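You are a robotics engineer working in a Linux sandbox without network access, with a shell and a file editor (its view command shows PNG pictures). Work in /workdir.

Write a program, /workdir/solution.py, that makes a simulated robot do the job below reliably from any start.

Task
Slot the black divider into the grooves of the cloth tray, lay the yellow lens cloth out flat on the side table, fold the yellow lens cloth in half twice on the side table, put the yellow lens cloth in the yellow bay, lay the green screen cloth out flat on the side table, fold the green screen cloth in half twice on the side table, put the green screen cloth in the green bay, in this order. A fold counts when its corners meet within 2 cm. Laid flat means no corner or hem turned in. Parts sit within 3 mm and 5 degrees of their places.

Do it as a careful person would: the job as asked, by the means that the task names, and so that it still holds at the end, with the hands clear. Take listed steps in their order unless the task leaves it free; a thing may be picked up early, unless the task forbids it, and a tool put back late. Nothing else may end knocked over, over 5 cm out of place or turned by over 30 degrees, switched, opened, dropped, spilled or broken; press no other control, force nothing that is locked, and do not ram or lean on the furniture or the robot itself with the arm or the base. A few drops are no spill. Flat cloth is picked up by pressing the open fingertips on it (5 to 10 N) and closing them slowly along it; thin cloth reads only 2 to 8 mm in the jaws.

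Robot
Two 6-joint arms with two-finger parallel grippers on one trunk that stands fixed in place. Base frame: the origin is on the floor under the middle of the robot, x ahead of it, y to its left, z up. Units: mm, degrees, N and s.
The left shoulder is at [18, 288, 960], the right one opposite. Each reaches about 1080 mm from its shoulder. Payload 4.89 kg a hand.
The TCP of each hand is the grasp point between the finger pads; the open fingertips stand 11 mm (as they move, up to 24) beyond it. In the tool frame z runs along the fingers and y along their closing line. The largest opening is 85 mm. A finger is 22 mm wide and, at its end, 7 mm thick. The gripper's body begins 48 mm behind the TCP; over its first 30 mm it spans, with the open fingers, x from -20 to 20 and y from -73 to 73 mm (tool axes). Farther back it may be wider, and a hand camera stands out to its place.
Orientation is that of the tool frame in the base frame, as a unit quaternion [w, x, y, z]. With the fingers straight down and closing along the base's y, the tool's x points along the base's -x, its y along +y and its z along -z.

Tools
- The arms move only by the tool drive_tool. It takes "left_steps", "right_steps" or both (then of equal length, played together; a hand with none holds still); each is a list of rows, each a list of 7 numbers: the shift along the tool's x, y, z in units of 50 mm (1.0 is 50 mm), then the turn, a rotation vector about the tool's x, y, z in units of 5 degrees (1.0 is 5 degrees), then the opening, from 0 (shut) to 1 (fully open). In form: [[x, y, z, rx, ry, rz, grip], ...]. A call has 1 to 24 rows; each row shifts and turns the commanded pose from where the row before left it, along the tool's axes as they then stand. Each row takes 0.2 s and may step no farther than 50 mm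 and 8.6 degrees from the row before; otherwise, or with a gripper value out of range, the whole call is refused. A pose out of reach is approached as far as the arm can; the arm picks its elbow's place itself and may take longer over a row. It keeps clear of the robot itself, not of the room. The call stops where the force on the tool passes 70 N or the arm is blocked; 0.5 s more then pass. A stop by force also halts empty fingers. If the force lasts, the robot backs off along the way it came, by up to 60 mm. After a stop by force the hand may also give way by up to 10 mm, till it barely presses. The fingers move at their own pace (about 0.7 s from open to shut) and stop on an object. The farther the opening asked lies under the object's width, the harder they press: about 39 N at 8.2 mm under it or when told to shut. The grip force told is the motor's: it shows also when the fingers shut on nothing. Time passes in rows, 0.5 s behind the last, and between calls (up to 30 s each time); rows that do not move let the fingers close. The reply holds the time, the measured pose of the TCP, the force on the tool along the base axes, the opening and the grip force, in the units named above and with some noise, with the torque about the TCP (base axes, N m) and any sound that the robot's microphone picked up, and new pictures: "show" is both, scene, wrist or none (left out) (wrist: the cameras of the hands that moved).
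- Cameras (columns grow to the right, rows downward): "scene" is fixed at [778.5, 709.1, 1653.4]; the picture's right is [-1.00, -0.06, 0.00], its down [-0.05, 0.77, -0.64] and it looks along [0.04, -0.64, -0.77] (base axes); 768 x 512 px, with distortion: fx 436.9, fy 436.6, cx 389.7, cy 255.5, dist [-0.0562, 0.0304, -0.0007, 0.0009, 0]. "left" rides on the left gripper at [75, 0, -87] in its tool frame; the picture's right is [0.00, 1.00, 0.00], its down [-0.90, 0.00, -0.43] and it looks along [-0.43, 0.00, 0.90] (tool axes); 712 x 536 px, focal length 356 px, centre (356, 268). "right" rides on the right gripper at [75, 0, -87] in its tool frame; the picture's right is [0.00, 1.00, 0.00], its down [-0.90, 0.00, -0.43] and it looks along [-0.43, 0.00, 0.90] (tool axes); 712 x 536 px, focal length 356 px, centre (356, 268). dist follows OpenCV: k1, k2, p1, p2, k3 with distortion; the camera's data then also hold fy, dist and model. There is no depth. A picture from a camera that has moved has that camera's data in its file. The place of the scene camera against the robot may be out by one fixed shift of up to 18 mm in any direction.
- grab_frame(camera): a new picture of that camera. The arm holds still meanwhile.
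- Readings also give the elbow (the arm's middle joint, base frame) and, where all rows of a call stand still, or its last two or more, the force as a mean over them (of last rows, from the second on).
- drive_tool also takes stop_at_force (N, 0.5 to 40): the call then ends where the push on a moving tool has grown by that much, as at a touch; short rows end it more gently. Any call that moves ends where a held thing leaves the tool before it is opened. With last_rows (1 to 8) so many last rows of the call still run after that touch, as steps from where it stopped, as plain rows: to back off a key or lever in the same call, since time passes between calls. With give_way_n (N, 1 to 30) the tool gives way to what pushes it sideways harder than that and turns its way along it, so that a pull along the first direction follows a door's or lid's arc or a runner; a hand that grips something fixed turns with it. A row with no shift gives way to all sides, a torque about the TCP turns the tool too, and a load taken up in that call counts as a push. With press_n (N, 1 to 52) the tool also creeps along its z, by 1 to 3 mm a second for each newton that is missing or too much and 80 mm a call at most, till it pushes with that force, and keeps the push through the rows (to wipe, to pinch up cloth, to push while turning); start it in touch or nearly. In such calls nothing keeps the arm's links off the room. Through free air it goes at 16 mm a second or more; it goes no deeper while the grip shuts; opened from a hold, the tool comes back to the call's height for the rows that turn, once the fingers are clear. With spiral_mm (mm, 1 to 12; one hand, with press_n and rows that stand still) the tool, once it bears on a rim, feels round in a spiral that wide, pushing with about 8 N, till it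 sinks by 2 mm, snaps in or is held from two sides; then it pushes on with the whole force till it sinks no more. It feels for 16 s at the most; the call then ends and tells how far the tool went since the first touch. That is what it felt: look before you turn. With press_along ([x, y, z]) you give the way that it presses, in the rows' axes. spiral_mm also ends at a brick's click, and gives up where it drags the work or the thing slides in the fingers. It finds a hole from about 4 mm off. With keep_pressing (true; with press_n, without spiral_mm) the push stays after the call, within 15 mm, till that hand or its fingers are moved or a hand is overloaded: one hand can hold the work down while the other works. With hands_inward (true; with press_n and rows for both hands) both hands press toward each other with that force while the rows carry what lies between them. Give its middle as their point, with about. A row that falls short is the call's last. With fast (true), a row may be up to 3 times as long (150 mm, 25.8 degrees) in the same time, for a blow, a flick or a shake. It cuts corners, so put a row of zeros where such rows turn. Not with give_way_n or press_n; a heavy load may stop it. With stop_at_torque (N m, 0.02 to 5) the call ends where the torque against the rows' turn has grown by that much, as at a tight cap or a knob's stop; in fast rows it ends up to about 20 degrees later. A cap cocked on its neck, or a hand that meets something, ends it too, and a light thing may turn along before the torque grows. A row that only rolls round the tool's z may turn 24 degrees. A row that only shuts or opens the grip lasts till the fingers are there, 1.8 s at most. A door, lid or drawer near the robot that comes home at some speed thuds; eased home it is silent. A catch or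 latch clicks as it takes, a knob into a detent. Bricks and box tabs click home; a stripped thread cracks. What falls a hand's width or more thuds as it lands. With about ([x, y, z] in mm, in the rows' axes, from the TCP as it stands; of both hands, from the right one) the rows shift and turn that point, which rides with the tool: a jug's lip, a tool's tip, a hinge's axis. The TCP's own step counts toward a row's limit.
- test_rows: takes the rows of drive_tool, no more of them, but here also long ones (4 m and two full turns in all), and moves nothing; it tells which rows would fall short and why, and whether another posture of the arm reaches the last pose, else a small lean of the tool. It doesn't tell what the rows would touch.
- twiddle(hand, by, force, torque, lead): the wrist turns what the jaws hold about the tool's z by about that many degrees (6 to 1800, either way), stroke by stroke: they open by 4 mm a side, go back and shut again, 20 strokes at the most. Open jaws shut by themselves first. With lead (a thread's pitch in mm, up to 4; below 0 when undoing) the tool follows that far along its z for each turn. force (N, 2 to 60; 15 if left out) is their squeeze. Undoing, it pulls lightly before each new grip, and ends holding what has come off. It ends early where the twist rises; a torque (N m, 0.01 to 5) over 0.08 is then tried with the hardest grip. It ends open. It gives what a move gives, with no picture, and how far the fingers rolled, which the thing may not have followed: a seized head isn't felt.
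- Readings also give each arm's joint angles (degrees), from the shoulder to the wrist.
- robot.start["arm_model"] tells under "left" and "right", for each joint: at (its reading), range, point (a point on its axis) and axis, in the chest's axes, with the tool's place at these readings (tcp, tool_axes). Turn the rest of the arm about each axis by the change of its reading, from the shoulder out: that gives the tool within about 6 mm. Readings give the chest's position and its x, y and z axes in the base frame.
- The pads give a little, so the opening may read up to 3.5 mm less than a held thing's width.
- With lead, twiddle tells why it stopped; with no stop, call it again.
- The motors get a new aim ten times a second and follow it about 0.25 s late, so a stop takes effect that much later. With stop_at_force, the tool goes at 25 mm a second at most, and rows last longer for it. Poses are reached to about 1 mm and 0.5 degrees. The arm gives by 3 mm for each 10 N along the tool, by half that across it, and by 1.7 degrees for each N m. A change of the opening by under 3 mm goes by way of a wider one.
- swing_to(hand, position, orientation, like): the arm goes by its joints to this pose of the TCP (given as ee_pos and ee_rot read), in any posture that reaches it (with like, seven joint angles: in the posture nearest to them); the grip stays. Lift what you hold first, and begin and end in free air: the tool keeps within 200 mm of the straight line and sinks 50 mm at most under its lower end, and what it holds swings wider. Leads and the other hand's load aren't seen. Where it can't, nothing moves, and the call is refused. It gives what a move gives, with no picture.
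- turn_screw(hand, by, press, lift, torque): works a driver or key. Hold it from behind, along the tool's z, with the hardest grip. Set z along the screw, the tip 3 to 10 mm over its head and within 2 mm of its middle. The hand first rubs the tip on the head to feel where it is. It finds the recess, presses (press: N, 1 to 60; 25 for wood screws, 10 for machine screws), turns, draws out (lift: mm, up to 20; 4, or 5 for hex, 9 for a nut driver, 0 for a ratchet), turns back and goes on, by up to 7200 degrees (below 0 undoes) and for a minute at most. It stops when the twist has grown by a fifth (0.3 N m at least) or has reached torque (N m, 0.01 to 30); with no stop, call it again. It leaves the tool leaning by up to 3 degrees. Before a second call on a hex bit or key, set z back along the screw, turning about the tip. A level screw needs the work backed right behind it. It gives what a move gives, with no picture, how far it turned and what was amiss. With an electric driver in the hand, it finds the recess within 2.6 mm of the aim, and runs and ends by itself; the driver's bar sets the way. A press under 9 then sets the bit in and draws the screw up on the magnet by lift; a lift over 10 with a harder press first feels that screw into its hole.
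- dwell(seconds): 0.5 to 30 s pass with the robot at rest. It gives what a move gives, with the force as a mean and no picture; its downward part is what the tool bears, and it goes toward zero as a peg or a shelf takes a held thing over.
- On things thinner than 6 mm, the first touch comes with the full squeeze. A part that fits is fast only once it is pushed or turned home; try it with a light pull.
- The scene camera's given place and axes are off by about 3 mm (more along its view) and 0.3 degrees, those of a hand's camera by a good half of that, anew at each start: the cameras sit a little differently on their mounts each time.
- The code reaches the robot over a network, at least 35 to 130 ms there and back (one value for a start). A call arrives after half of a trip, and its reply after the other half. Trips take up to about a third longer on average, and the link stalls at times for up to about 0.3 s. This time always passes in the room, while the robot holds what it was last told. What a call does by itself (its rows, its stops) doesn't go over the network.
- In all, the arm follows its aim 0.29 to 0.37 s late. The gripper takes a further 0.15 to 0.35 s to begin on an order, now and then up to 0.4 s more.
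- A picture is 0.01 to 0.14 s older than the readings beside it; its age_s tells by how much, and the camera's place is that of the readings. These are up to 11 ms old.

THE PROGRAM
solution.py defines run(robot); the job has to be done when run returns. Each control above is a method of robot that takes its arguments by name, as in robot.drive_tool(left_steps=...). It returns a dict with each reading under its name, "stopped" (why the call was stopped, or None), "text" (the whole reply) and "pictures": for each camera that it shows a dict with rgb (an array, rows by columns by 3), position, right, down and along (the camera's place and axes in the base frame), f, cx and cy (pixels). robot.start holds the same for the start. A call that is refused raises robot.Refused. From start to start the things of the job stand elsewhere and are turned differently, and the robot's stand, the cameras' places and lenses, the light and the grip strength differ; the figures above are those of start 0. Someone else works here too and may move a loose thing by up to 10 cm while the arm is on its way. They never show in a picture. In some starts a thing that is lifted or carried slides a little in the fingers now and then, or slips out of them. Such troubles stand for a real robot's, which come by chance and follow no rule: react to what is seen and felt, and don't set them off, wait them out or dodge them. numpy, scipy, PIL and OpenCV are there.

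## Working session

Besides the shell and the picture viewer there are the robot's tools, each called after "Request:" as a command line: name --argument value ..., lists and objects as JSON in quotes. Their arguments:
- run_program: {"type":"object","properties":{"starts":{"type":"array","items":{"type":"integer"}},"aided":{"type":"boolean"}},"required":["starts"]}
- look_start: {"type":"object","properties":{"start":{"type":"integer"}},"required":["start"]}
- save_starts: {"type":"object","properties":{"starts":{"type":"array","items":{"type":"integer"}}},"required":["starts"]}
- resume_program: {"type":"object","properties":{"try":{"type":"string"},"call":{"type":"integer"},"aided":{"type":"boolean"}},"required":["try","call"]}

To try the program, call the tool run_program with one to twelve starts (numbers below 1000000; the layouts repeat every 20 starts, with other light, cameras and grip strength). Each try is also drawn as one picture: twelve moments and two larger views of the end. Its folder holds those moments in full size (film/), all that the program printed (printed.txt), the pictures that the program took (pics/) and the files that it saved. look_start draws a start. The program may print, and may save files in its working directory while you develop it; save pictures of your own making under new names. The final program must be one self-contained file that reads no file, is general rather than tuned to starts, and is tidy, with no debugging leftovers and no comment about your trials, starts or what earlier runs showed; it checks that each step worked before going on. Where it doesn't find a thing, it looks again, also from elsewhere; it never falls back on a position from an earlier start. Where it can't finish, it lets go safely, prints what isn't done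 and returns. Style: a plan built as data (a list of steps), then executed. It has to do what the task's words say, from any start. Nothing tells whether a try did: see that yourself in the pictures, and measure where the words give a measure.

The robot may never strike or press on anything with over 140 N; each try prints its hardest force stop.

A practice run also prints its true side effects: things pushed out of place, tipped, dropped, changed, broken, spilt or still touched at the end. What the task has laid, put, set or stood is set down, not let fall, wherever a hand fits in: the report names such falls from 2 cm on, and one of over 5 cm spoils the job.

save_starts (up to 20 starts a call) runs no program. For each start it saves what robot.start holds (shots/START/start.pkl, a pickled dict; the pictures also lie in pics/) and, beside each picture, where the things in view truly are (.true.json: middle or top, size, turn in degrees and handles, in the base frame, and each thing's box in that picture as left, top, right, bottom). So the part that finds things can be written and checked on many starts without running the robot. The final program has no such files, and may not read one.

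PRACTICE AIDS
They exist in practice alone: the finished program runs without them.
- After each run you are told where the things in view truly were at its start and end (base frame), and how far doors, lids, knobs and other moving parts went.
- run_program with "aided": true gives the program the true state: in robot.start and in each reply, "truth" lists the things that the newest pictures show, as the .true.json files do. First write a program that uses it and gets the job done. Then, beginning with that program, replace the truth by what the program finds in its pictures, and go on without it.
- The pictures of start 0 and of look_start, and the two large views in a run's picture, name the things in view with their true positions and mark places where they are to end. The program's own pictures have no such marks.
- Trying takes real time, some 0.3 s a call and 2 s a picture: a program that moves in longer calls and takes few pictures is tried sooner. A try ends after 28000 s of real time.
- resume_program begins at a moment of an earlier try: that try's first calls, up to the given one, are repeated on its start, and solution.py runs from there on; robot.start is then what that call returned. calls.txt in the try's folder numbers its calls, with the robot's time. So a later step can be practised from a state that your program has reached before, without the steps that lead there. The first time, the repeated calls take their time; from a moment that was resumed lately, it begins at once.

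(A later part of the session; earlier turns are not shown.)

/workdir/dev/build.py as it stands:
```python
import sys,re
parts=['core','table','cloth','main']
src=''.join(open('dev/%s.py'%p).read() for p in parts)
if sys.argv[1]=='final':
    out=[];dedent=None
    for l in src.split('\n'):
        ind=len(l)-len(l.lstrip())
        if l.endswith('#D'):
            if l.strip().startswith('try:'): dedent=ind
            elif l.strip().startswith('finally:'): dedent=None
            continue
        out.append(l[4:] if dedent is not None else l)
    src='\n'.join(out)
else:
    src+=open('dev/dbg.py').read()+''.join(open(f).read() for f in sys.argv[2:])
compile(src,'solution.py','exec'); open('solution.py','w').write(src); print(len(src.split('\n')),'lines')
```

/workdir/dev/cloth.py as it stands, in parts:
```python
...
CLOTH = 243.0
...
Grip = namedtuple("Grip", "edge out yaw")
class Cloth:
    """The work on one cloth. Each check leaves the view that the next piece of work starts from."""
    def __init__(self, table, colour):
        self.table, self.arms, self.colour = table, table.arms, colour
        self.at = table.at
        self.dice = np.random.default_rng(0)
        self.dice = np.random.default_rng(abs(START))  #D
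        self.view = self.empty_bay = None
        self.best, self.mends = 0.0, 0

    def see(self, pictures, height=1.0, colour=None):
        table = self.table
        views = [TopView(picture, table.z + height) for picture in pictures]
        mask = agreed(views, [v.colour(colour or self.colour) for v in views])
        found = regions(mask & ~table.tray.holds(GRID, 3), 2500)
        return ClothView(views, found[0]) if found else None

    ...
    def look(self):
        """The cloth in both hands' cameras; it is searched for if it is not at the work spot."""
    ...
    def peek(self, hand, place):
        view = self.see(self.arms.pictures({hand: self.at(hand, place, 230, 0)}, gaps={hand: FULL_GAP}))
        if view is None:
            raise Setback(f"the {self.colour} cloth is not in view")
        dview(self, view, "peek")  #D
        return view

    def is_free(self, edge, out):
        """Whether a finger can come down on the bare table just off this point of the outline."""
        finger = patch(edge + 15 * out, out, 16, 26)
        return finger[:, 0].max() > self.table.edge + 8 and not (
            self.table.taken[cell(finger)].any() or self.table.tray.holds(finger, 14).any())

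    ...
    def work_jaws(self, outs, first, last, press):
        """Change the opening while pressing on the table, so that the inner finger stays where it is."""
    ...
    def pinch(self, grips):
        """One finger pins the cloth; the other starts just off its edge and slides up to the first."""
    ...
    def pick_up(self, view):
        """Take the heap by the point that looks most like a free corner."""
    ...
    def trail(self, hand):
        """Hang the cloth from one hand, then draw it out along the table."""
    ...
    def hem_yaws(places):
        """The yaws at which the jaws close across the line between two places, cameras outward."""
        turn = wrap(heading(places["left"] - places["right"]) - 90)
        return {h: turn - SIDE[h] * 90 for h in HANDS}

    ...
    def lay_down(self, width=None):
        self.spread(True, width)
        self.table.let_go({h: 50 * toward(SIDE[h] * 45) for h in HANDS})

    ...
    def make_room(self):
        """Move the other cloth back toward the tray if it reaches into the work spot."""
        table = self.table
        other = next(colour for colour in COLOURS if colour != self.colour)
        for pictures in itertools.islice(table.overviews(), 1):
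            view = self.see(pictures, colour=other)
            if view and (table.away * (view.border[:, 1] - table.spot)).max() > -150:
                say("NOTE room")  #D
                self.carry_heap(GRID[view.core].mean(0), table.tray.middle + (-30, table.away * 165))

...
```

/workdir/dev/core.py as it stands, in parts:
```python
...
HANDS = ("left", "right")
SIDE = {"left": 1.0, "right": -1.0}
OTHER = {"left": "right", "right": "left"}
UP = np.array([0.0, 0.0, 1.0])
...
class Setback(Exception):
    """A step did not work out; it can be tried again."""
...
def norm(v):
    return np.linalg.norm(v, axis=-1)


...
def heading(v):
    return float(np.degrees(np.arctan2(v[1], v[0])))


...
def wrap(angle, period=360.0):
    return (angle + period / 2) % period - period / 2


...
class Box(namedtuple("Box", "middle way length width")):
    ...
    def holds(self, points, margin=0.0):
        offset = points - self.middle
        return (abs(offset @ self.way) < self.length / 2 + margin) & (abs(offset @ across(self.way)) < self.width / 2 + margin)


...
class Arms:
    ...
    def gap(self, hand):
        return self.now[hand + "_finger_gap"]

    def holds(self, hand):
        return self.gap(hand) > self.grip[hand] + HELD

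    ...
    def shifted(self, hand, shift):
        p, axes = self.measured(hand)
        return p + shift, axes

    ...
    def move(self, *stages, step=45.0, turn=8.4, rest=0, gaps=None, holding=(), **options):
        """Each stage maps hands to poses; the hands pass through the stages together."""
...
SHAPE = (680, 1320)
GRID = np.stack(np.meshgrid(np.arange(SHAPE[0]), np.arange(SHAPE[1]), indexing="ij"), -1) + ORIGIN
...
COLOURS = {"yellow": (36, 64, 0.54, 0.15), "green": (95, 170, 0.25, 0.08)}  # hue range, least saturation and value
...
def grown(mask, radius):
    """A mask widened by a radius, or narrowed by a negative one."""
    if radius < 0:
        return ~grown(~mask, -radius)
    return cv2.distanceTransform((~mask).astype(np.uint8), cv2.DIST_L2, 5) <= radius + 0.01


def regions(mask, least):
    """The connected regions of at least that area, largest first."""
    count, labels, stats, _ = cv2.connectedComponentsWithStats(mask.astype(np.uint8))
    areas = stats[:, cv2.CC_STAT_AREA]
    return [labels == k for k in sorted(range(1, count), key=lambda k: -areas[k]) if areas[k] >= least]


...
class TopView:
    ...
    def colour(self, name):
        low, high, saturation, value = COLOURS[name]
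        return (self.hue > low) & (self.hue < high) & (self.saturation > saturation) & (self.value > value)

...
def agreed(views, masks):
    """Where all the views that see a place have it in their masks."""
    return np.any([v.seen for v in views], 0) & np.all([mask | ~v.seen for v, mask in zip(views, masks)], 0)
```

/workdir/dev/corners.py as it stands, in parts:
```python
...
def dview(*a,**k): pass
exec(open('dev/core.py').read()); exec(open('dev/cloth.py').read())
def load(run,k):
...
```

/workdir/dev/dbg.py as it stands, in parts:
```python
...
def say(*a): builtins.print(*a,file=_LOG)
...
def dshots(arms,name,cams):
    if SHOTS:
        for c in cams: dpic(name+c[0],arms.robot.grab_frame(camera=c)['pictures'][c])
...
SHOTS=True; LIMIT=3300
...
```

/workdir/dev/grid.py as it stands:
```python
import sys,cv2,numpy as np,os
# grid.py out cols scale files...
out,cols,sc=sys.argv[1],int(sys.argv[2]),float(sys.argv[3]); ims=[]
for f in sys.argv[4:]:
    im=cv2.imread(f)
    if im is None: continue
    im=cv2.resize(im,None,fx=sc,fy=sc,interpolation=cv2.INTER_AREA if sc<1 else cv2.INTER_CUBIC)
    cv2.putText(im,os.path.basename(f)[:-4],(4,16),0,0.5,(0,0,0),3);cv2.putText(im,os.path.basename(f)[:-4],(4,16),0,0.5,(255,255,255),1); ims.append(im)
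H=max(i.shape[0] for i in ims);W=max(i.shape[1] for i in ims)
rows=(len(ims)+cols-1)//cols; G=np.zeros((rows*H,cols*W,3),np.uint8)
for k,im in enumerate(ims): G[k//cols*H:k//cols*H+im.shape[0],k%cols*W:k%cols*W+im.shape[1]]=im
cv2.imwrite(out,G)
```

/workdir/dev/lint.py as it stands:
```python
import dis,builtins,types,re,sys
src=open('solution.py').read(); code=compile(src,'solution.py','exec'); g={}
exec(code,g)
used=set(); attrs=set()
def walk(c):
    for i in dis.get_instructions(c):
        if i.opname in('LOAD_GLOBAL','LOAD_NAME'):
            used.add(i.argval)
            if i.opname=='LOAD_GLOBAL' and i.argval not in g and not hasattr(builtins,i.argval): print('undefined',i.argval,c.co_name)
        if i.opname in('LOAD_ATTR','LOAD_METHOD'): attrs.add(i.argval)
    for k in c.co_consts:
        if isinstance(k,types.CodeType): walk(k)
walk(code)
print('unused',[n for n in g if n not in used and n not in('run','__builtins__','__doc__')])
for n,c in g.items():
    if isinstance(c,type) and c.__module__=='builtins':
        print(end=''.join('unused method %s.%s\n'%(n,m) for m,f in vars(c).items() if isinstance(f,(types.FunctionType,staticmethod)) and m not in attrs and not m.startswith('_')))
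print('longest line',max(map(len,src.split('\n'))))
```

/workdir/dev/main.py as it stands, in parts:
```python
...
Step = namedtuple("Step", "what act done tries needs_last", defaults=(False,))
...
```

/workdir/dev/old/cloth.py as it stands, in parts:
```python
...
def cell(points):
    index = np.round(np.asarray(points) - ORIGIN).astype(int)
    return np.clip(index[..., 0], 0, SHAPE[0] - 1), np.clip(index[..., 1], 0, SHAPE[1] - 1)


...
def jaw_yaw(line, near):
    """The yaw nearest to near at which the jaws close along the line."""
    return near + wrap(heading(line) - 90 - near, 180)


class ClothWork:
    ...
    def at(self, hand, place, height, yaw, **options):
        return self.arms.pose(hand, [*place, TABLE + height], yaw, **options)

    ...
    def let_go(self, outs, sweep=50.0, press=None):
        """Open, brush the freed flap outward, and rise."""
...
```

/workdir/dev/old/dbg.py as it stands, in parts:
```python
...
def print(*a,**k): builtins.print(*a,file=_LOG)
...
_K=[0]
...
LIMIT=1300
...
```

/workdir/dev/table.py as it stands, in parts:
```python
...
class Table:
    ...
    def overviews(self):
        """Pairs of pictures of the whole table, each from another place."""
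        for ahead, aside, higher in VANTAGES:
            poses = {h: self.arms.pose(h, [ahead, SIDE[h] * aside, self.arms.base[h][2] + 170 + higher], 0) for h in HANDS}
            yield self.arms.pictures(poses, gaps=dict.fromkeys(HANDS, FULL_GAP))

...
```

View /workdir/dev/g.png

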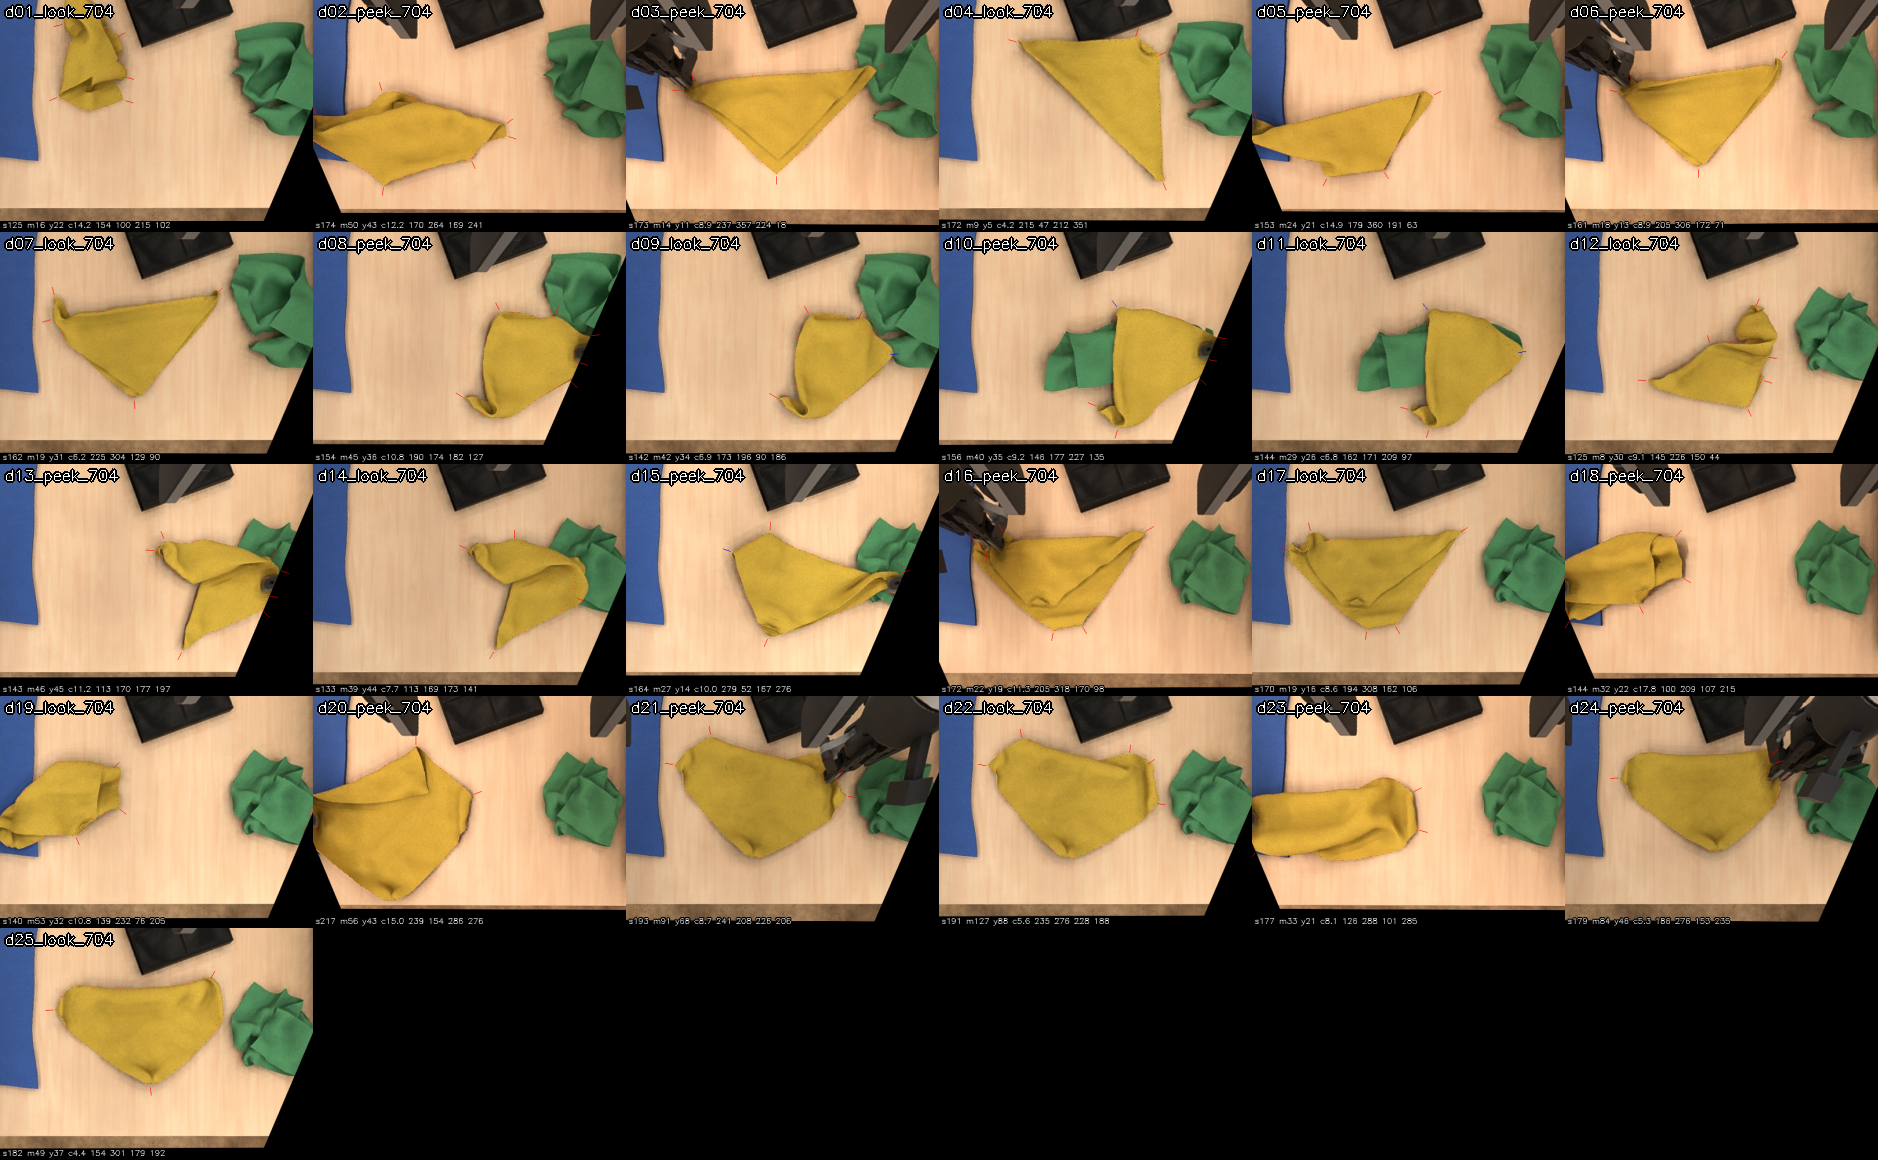

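View /workdir/dev/g2.png

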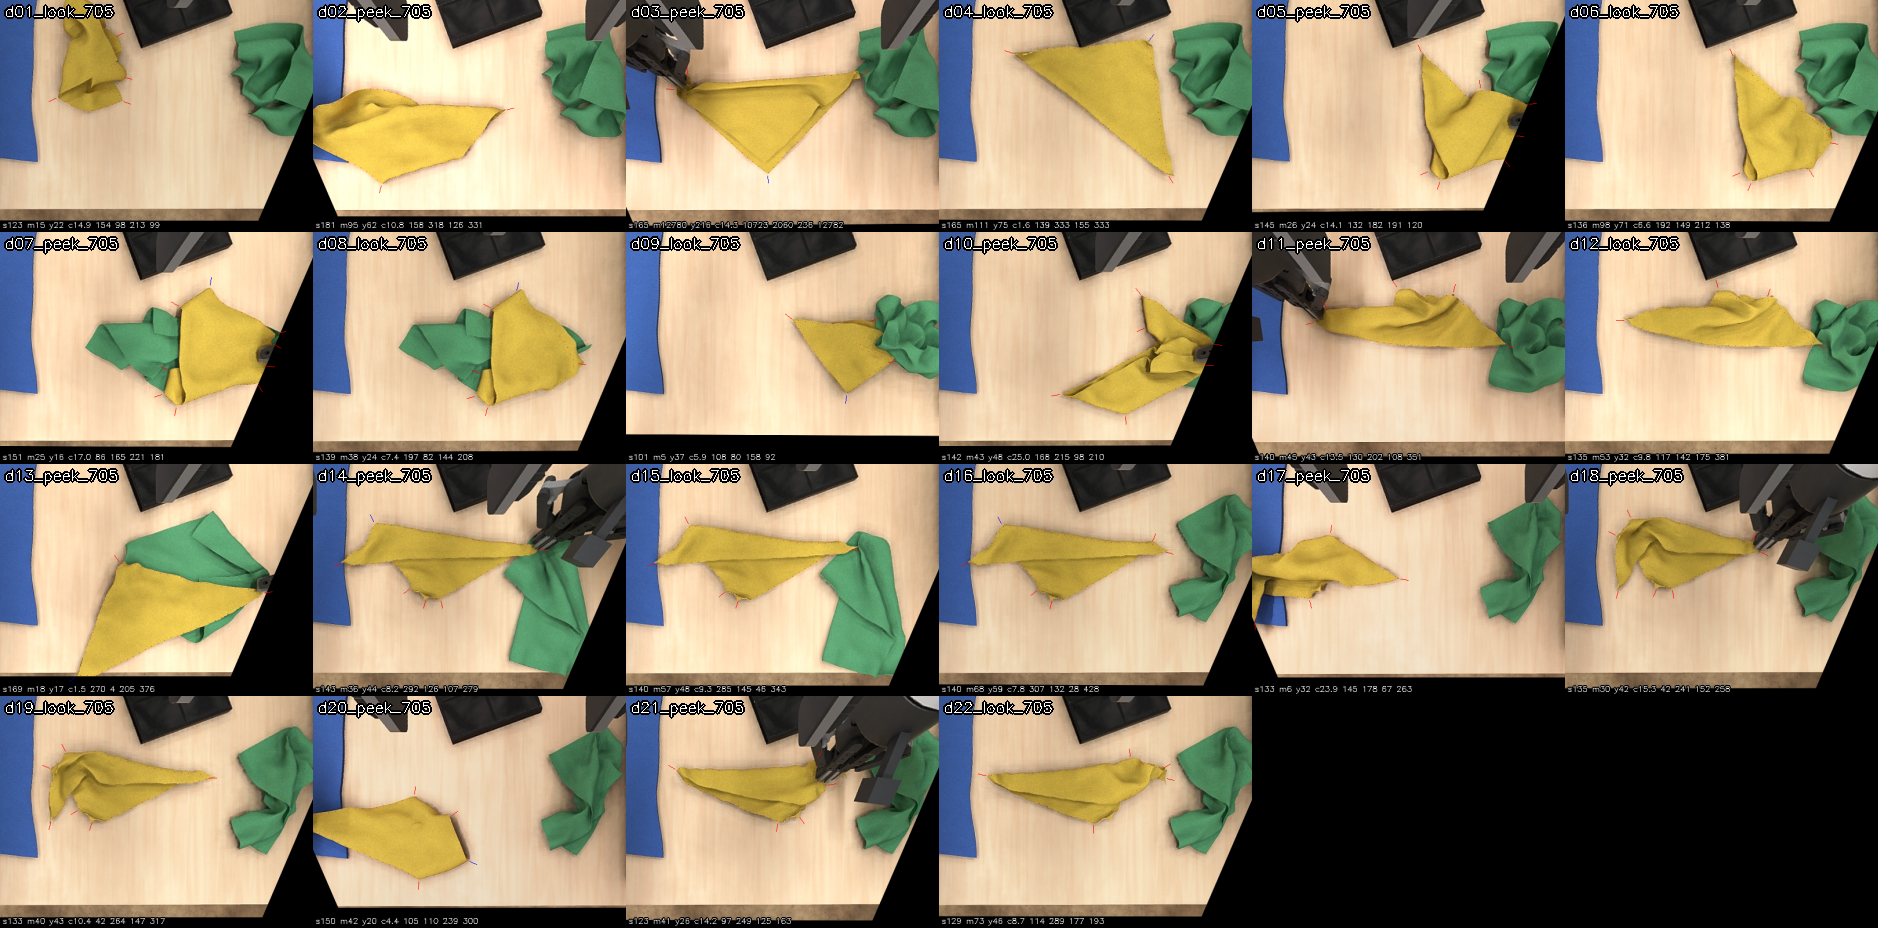

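```bash
cd /workdir && sed -n 130,346p dev/cloth_010.py; ls dev/old
```

```text
class ClothWork:
    def __init__(self, arms, colour):
        self.arms, self.colour = arms, colour
        self.dice = np.random.default_rng(0)
        self.dice = np.random.default_rng(abs(START))  #D
        self.near = np.array([755.0, SPOT_Y])

    def at(self, hand, place, height, yaw, **options):
        return self.arms.pose(hand, [*place, TABLE + height], yaw, **options)

    def aside(self, hand):
        return self.at(hand, (620, SPOT_Y + SIDE[hand] * 340), 260, 0)

    def look(self, tag=""):
        x, y = min(self.near[0], 750), self.near[1]
        poses = {h: self.at(h, (x, y + SIDE[h] * 110), 310, 0) for h in HANDS}
        reply = self.arms.move(poses, gaps=dict.fromkeys(HANDS, FULL_GAP), rest=1, show="wrist")
        self.near = np.array([755.0, SPOT_Y])
        view = ClothView(list(reply["pictures"].values()), self.colour)
        dview(self.arms, view, "look" + tag)  #D
        return view

    def peek(self, hand, place, tag=""):
        reply = self.arms.move({hand: self.at(hand, place, 230, 0)}, gaps={hand: FULL_GAP}, rest=1, show="wrist")
        view = ClothView([reply["pictures"][hand]], self.colour)
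        dview(self.arms, view, tag)  #D
        return view

    def pinch_poses(self, hand, edge, out, yaw):
        middle = edge + out * (BITE - OPENING / 2)
        return [self.at(hand, middle, height, yaw, level_jaws=True, lean=-TILT * out) for height in (70, 4)]

    def pinch(self, grips, tag=""):
        """One finger pins the cloth; the other starts just off its edge and slides up to the first."""
        arms = self.arms
        poses = {h: self.pinch_poses(h, *grip) for h, grip in grips.items()}
        arms.move(*({h: poses[h][k] for h in grips} for k in (0, 1)), gaps=dict.fromkeys(grips, OPENING))
        arms.fingers(dict.fromkeys(grips, [OPENING] * 3), press_n=7)
        count, rows = 11, {}
        for hand, (_, out, _) in grips.items():
            shift = arms.measured(hand)[1].T @ np.append(-out, 0) * OPENING / 2 / count / 50 * STILL
            gaps = np.linspace(OPENING, 0, count + 1)[1:] / FULL_GAP
            rows[hand] = [[*map(float, shift), 0, 0, 0, float(gap)] for gap in gaps] + [[0.0] * 7]
        arms.drive(rows, press_n=7)
        g0 = {h: arms.gap(h) for h in grips}  #D
        if tag in ("fold1", "fold2", "stow"): dshots(arms, "p" + tag, grips)  #D
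        try:  #D
            arms.move({h: arms.shifted(h, 20 * UP) for h in grips}, step=8, holding=grips)
        finally:  #D
            say("PINCH", tag, [(h[0], g0[h], arms.gap(h)) for h in grips])  #D

    def let_go(self, outs, sweep=50.0):
        """Open, brush the freed flap outward, and rise."""
        arms = self.arms
        arms.fingers(dict.fromkeys(outs, 22.0))
        arms.move(*({h: arms.shifted(h, [*(sweep * out), rise]) for h, out in outs.items()} for rise in (0, 70)), step=18)

    def clear_of_things(self, corner):
        x, y = corner.at + 15 * corner.out
        return y < 88 and y > -350 and x > EDGE - 8 and not (x > 872 - 0.37 * min(y + 73, 0) and -245 < y < -15)

    def pick_up(self, view):
        """Take the heap by the point that looks most like a free corner."""
        def cost(corner):
            return min(corner.flaw, 9) + self.dice.uniform(0, 2)
        for corner in sorted(filter(self.clear_of_things, view.corners), key=cost):
            for hand in HANDS if corner.at[1] > SPOT_Y else HANDS[::-1]:
                grip = corner.at, corner.out, jaw_yaw(corner.out, 0)
                if None not in self.pinch_poses(hand, *grip):
                    self.arms.move({OTHER[hand]: self.aside(OTHER[hand])})
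                    self.pinch({hand: grip}, "heap")
                    return hand
        raise Setback("no edge of the cloth is free")

    def trail(self, hand):
        """Hang the cloth from one hand, then draw it out along the table."""
        arms, side, x = self.arms, SIDE[hand], EDGE + 140
        start = SPOT_Y - side * 150
        tip = arms.tip(hand)
        arms.move({hand: self.at(hand, (min(tip[0], 800), tip[1]), 220, arms.yaw(hand)), OTHER[hand]: self.aside(OTHER[hand])},
                  {hand: self.at(hand, (x, start), 335, 0)}, step=38, holding=[hand], rest=2)
        arms.move({hand: self.at(hand, (x, start + side * 290), 60, 0)},
                  {hand: self.at(hand, (x, start + side * 345), 35, 0, lean=(0, -side * 15))}, step=28, holding=[hand])
        return self.peek(OTHER[hand], (x, start + side * 50), "trail")

    def spread(self, by_hem, width=None):
        """Hang the cloth between both hands and draw it over the table's front edge onto the table."""
        arms, middle, depth = self.arms, SPOT_Y, OPENING - BITE
        line = arms.tip("left") - arms.tip("right")
        yaws = {h: arms.yaw(h) + wrap(90 - heading(line)) for h in HANDS}
        if by_hem:
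            yaws = {h: 90 * np.sign(wrap(yaw)) for h, yaw in yaws.items()}

        def stage(x, height, apart, turn=0):
            return {h: self.at(h, (x, middle + SIDE[h] * apart / 2), height, yaws[h] + SIDE[h] * turn * by_hem) for h in HANDS}

        high = CLOTH + 5
        if width is None:
            arms.move(stage(EDGE + 80, high, np.clip(np.linalg.norm(line) - 20, 160, 250)), step=35, holding=HANDS)
            arms.move(stage(EDGE + 80, high, 1.35 * CLOTH), step=2.5, stop_at_force=1.5, holding=HANDS)
            width = np.linalg.norm(arms.tip("left") - arms.tip("right")) - 10
            say("  taut at %.0f" % (width + 10))  #D
            middle = min(SPOT_Y, SPOT_Y + 115 - width / 2)
        else:
            arms.move(stage(EDGE + 80, high, width), step=35, holding=HANDS)
        end = EDGE + 26 + CLOTH - 0.7 * depth if by_hem else EDGE + 220
        arms.move(stage(EDGE - 18, high, width), stage(EDGE - 18, 120, width), stage(end - 70, 35, width, 20),
                  stage(end, 4, width, 45), step=26, holding=HANDS)

    def hem_yaws(self, places):
        """The yaws at which the jaws close across the line between two places, cameras outward."""
        turn = heading(places["left"] - places["right"]) - 90
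        return {h: wrap(turn) - SIDE[h] * 90 for h in HANDS}

    def neighbour(self, view, holder, worst):
        """The cleanest corner that lies one hem's length from the holding hand."""
        held = self.arms.tip(holder)[:2]
        found = [c for c in view.corners if self.clear_of_things(c) and c.flaw < worst
                 and 0.72 < np.linalg.norm(c.at - held) / CLOTH < 1.02 and SIDE[holder] * (held[1] - c.at[1]) > 70]
        return min(found, key=lambda c: c.flaw + (c.at[0] - EDGE) / 150, default=None)

    def lay_by_hem(self, holder, corner):
        hand = OTHER[holder]
        wanted = self.hem_yaws({hand: corner.at, holder: self.arms.tip(holder)[:2]})[hand]
        self.pinch({hand: (corner.at, corner.out, jaw_yaw(corner.out, np.clip(wanted, -90, 90)))}, "adj")
        self.spread(by_hem=True)
        self.let_go({h: toward(SIDE[h] * 45) for h in HANDS}, 30)

    def open_up(self, view):
        """From a heap to a sheet: get two neighbouring corners into the hands, and lay the cloth down from them."""
        arms = self.arms
        holder = self.pick_up(view)
        hand = OTHER[holder]
        view = self.trail(holder)
        held = arms.tip(holder)[:2]
        tip = max(view.corners, key=lambda c: SIDE[holder] * (held[1] - c.at[1]))
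        length = np.linalg.norm(tip.at - held)
        say("  trail length %.0f flaw %.1f" % (length, tip.flaw))  #D
        by_corner = length > 1.1 * CLOTH
        corner = self.neighbour(view, holder, 2.5) if by_corner else None
        if corner is None:
            if length < 0.75 * CLOTH or not self.clear_of_things(tip):
                raise Setback("the cloth hangs bunched")
            edge, out = tip.at, tip.out
            if by_corner and tip.flaw < 3:
                k = int(np.argmax([hem[0] for hem in tip.hems]))
                edge, out = tip.sides[k][45], across(tip.hems[k])
                out = out * np.sign(out @ tip.out)
            self.pinch({hand: (edge, out, jaw_yaw(out, 0))}, "tip" if edge is tip.at else "off")
            self.spread(by_hem=False)
            if not by_corner:
                holder, hand = hand, holder
            self.let_go({hand: np.zeros(2)})
            corner = self.neighbour(self.peek(hand, (EDGE + 120, SPOT_Y + SIDE[hand] * 70), "apex"), holder, 4.0)
        if corner is None:
            raise Setback("no corner hangs out")
        self.lay_by_hem(holder, corner)

    def hem_ends(self, view):
        """Grips on two corners with one straight hem between them, if the view shows any."""
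        pairs, shortest = [], 160 if view.side > 180 else CLOTH - 20
        for a, b in itertools.combinations(filter(self.clear_of_things, view.corners), 2):
            line = b.at - a.at
            length, way = np.linalg.norm(line), unit(line)
            aligned = min(max(hem @ way for hem in a.hems), max(-hem @ way for hem in b.hems))
            if shortest < length < CLOTH + 14 and aligned > 0.9 and max(a.flaw, b.flaw) < (4 if view.side < 222 else 9):
                pairs.append((a.flaw + b.flaw + abs(length - CLOTH) / 8 + 3 * abs(way[0]) + (a.at[0] + b.at[0]) / 120, a, b))
        for _, a, b in sorted(pairs, key=lambda pair: pair[0]):
            ends = dict(zip(HANDS, sorted((a, b), key=lambda c: -c.at[1])))
            yaws = self.hem_yaws({h: c.at for h, c in ends.items()})
            grips = {h: (c.at, c.out, jaw_yaw(c.out, yaws[h])) for h, c in ends.items()}
            if abs(yaws["left"] + 90) < 65 and all(None not in self.pinch_poses(h, *grips[h]) for h in HANDS):
                return grips
        return None

    def relay(self, grips):
        self.pinch(grips, "relay")
        self.spread(True, np.linalg.norm(self.arms.tip("left") - self.arms.tip("right")) + 2)
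        self.let_go({h: toward(SIDE[h] * 45) for h in HANDS})

    def recover(self):
        """Set down whatever is still held, in the middle of the free place."""
        arms = self.arms
        held = [h for h in HANDS if arms.grip[h] == 0 and arms.gap(h) >= EMPTY_GAP]
        for hand in HANDS:
            if hand not in held[:1] and arms.tip(hand)[2] < TABLE + 100:
                self.let_go({hand: np.zeros(2)})
        if held:
            hand = held[0]
            arms.fingers({OTHER[hand]: 40.0})
            if arms.tip(hand)[2] > TABLE + 45:
                yaw = arms.yaw(hand)
                arms.move({hand: self.at(hand, (EDGE + 70, arms.tip(hand)[1]), 320, yaw), OTHER[hand]: self.aside(OTHER[hand])},
                          {hand: self.at(hand, (EDGE + 130, SPOT_Y - SIDE[hand] * 130), 320, yaw)},
                          {hand: self.at(hand, (EDGE + 130, SPOT_Y + SIDE[hand] * 110), 20, yaw)}, step=30)
            self.let_go({hand: np.zeros(2)})

    def lay_flat(self):
        before = 0.0
        for _ in range(30):
            dtime()  #D
            try:
                view = self.look()
                if view.is_flat():
                    return view
                grips = self.hem_ends(view) if view.side > min(before + 5, 222) else None
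                before = 0.0
                if grips:
                    self.relay(grips)
                    before = view.side
                else:
                    self.open_up(view)
            except Setback as trouble:
                say("SETBACK", trouble)  #D
                self.recover()
        raise Setback("the cloth would not lie flat")

cloth.py
core.py
dbg.py
```

```bash
cd /workdir && which gcc cc g++ clang; python -c "import numba" ; python -c "import mujoco"; ls runs/012_start512 | head -50; python - <<'E'
import glob,re
fs=sorted(glob.glob('runs/01[0-2]_*/d*trail*.png'))
print(len(fs))
open('/tmp/fs.txt','w').write(' '.join(fs[::3][:48]))
E
python dev/grid.py dev/g.png 8 0.45 $(cat /tmp/fs.txt)
```

```text
calls.txt
data.pkl
film
film.png
log.txt
pics
printed.txt
solution.py
94which: no gcc in (/usr/local/sbin:/usr/local/bin:/usr/sbin:/usr/bin:/sbin:/bin)
which: no cc in (/usr/local/sbin:/usr/local/bin:/usr/sbin:/usr/bin:/sbin:/bin)
which: no g++ in (/usr/local/sbin:/usr/local/bin:/usr/sbin:/usr/bin:/sbin:/bin)
which: no clang in (/usr/local/sbin:/usr/local/bin:/usr/sbin:/usr/bin:/sbin:/bin)
Traceback (most recent call last):
  File "<string>", line 1, in <module>
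    import numba
ModuleNotFoundError: No module named 'numba'
```

View /workdir/dev/g.png

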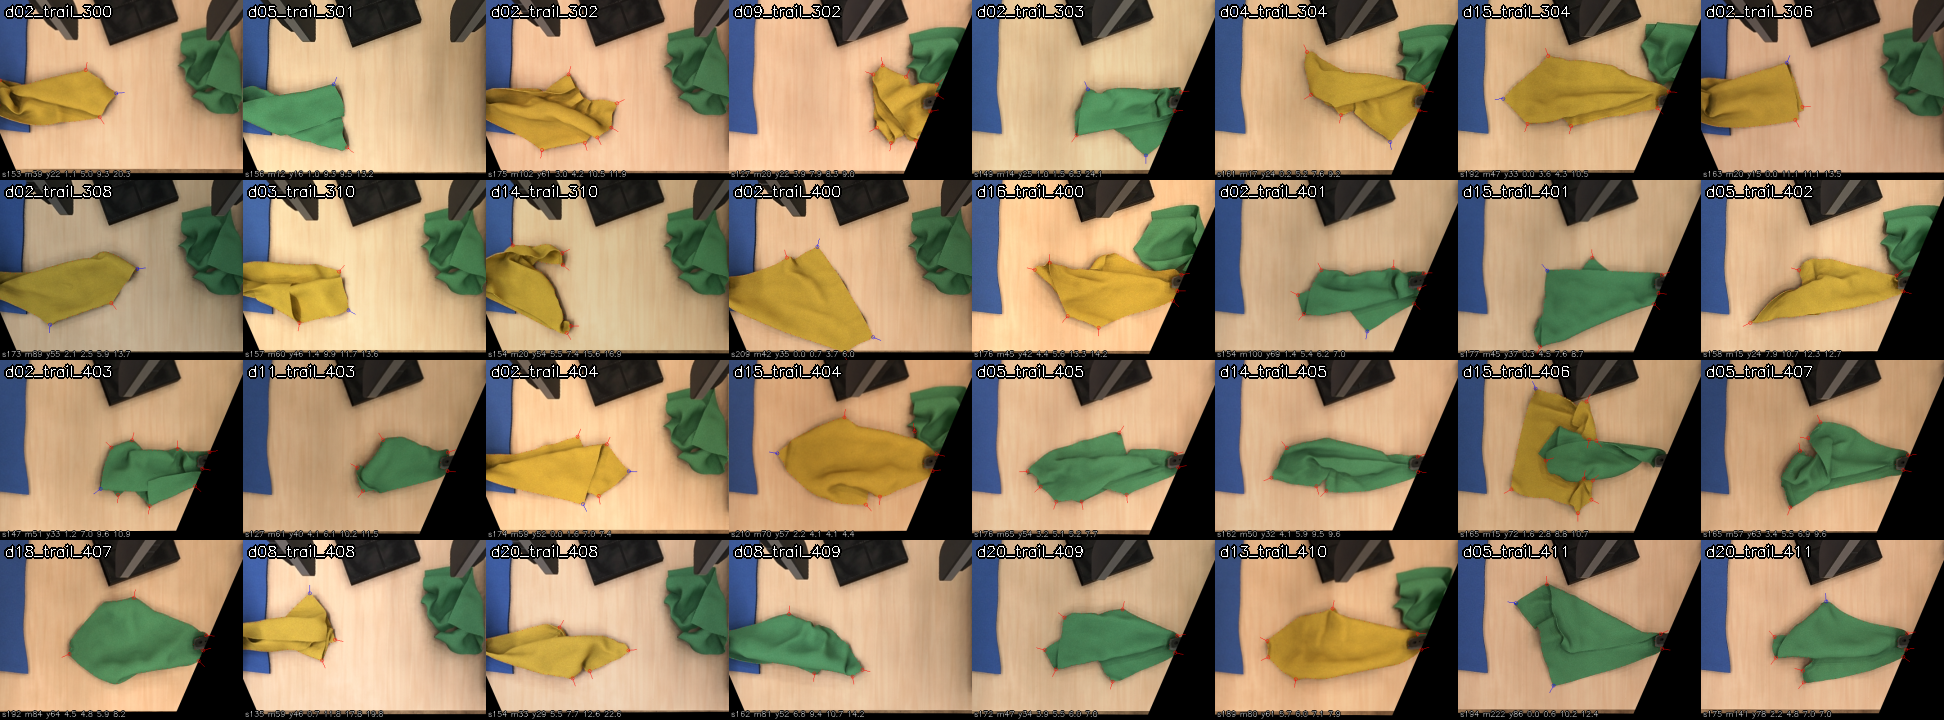

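```bash
cd /workdir && python - <<'E'
s=open('dev/cloth.py').read()
s=s.replace('''        self.view = self.empty_bay = None
''','''        self.other = next(name for name in COLOURS if name != colour)
        self.foreign = np.zeros(SHAPE, bool)
        self.view = self.empty_bay = None
''')
s=s.replace('''        found = regions(mask & ~table.tray.holds(GRID, 3), 2500)
''','''        self.foreign = grown(grown(agreed(views, [v.colour(self.other) for v in views]), -2), 6)
        found = regions(mask & ~table.tray.holds(GRID, 3), 2500)
''')
s=s.replace('''            self.table.taken[cell(finger)].any() or self.table.tray.holds(finger, 14).any())''','''            (self.table.taken | self.foreign)[cell(finger)].any() or self.table.tray.holds(finger, 14).any())''')
s=s.replace('''        other = next(colour for colour in COLOURS if colour != self.colour)
        for pictures in itertools.islice(table.overviews(), 1):
            view = self.see(pictures, colour=other)''','''        for pictures in itertools.islice(table.overviews(), 1):
            view = self.see(pictures, colour=self.other)''')
open('dev/cloth.py','w').write(s)
E
cat > dev/x15.py <<'E'
IRONS=0; IRON_TILT=2.0; LIMIT=3000; SHOTS=True
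def xspread(self,D):
    arms, edge, middle = self.arms, self.table.edge, self.table.spot
    line = arms.tip("left") - arms.tip("right")
    yaws = {h: arms.yaw(h) + wrap(90 - heading(line)) for h in HANDS}
    if D==1: yaws={h:SIDE[h]*80 for h in HANDS}
    if D==2: yaws={h:-SIDE[h]*90 for h in HANDS}
    def stage(x, height, apart): return {h: self.at(h, (x, middle + SIDE[h] * apart / 2), height, yaws[h]) for h in HANDS}
    high = CLOTH + 4
    arms.move(stage(edge + 80, high, np.clip(norm(line) - 20, 215 if D==1 else 160, 250)), step=35, holding=HANDS)
    arms.move(stage(edge + 80, high, 1.35 * CLOTH), step=2.5, stop_at_force=1.5, holding=HANDS)
    width = norm(arms.tip("left") - arms.tip("right")) - 10
    say("  taut at %.0f" % (width + 10))
    if D==4: width-=45
    if D==5:
        arms.move(stage(edge + 170, high, width), stage(edge + 170, 175, width), step=26, holding=HANDS,rest=2)
        dshots(arms,'tent',['left'])
        arms.move(stage(edge + 170, 100, width-20), stage(edge + 170, 8, width), step=14, holding=HANDS)
        return
    end = edge + 220
    arms.move(stage(edge - 18, high, width), stage(edge - 18, 120, width), stage(end - 70, 35, width), stage(end, 4, width), step=26, holding=HANDS)
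    if D==3: arms.move(stage(end-60, 4, width), step=12, holding=HANDS)
def xpinch(self,hand,corner,yaw,opening,outer,press,tilt,still):
    arms=self.arms; out=corner.out; middle=corner.at+out*(outer-opening/2)
    arms.move(*({hand:self.at(hand,middle,h,yaw,level_jaws=True,lean=-tilt*out)} for h in (70,4)),gaps={hand:opening})
    self.work_jaws({hand:out*still},opening,0.0,press)
    g0=arms.gap(hand)
    try: arms.move({hand:arms.shifted(hand,20*UP)},step=8,holding=[hand])
    finally: say('PINCH apex',[(hand[0],g0,arms.gap(hand))])
def xopen(self,view):
    arms, table = self.arms, self.table
    holder = self.pick_up(view)
    for k in range(3):
        hand, view = OTHER[holder], self.trail(holder)
        held = arms.tip(holder)[:2]
        tip = max((c for c in view.corners if self.is_free(c.at,c.out)), key=lambda c: norm(c.at-held), default=None)
        if tip is None or norm(tip.at-held)<120: raise Setback('bunched')
        say("  trail length %.0f flaw %.1f" % (norm(tip.at - held), tip.flaw))
        self.pinch({hand: Grip(tip.at, tip.out, jaw_yaw(tip.out, 0))})
        if norm(tip.at - held) > 1.1 * CLOTH: break
        table.let_go({holder: np.zeros(2)}); holder=hand
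    else: raise Setback('no diagonal')
    D=int(self.dice.choice([0,0,1,2,3,4,5])); A=int(self.dice.choice([1,2,3,4]))
    say('NOTE D%d'%D)
    xspread(self,D)
    table.let_go({hand: np.zeros(2)})
    view=self.peek(hand, (table.edge + 120, table.spot + SIDE[hand] * 40))
    say('X D%d A%d d%02d'%(D,A,_K[0]))
    held=arms.tip(holder)[:2]
    found=[c for c in view.corners if self.is_free(c.at, c.out) and 0.65 < norm(c.at - held) / CLOTH < 1.05 and SIDE[holder] * (held[1] - c.at[1]) > 60]
    if not found: raise Setback('no apex')
    corner=min(found,key=lambda c:c.flaw+c.at[0]/15)
    yaw=jaw_yaw(corner.out, np.clip(self.hem_yaws({hand: corner.at, holder: held})[hand], -90, 90))
    say('NOTE A%d flaw %.1f'%(A,corner.flaw))
    if A==1: xpinch(self,hand,corner,yaw,42,-32,5,0,0)
    if A==4: xpinch(self,hand,corner,yaw,32,-32,2,0,0)
    if A==3: xpinch(self,hand,corner,yaw,32,9,7,3,1)
    if A==2:
        arms.move(*({hand:self.at(hand,corner.at-10*corner.out,h,yaw,level_jaws=True,lean=2*corner.out)} for h in (45,5)),gaps={hand:0.0})
        self.work_jaws({hand:-corner.out},0.0,72.0,6)
        arms.move({hand: arms.shifted(hand, 60 * UP)}, step=25)
        self.peek(hand, (table.edge + 120, table.spot + SIDE[hand] * 40))
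        xpinch(self,hand,corner,yaw,42,9,7,3,1)
    self.lay_down()
    say('XDONE')
Cloth.open_up=xopen
Cloth.hem_ends=lambda self,view: None
def dplan(job,table):
    cloth=job[3].act.__self__
    return job[:3]+[Step('lay the yellow cloth out flat',cloth.lay_out,lambda: bool(cloth.look()) and False,70)]
E
python dev/build.py dev dev/x15.py && python dev/lint.py
```

```text
1522 lines
unused ['traceback']
longest line 258
```

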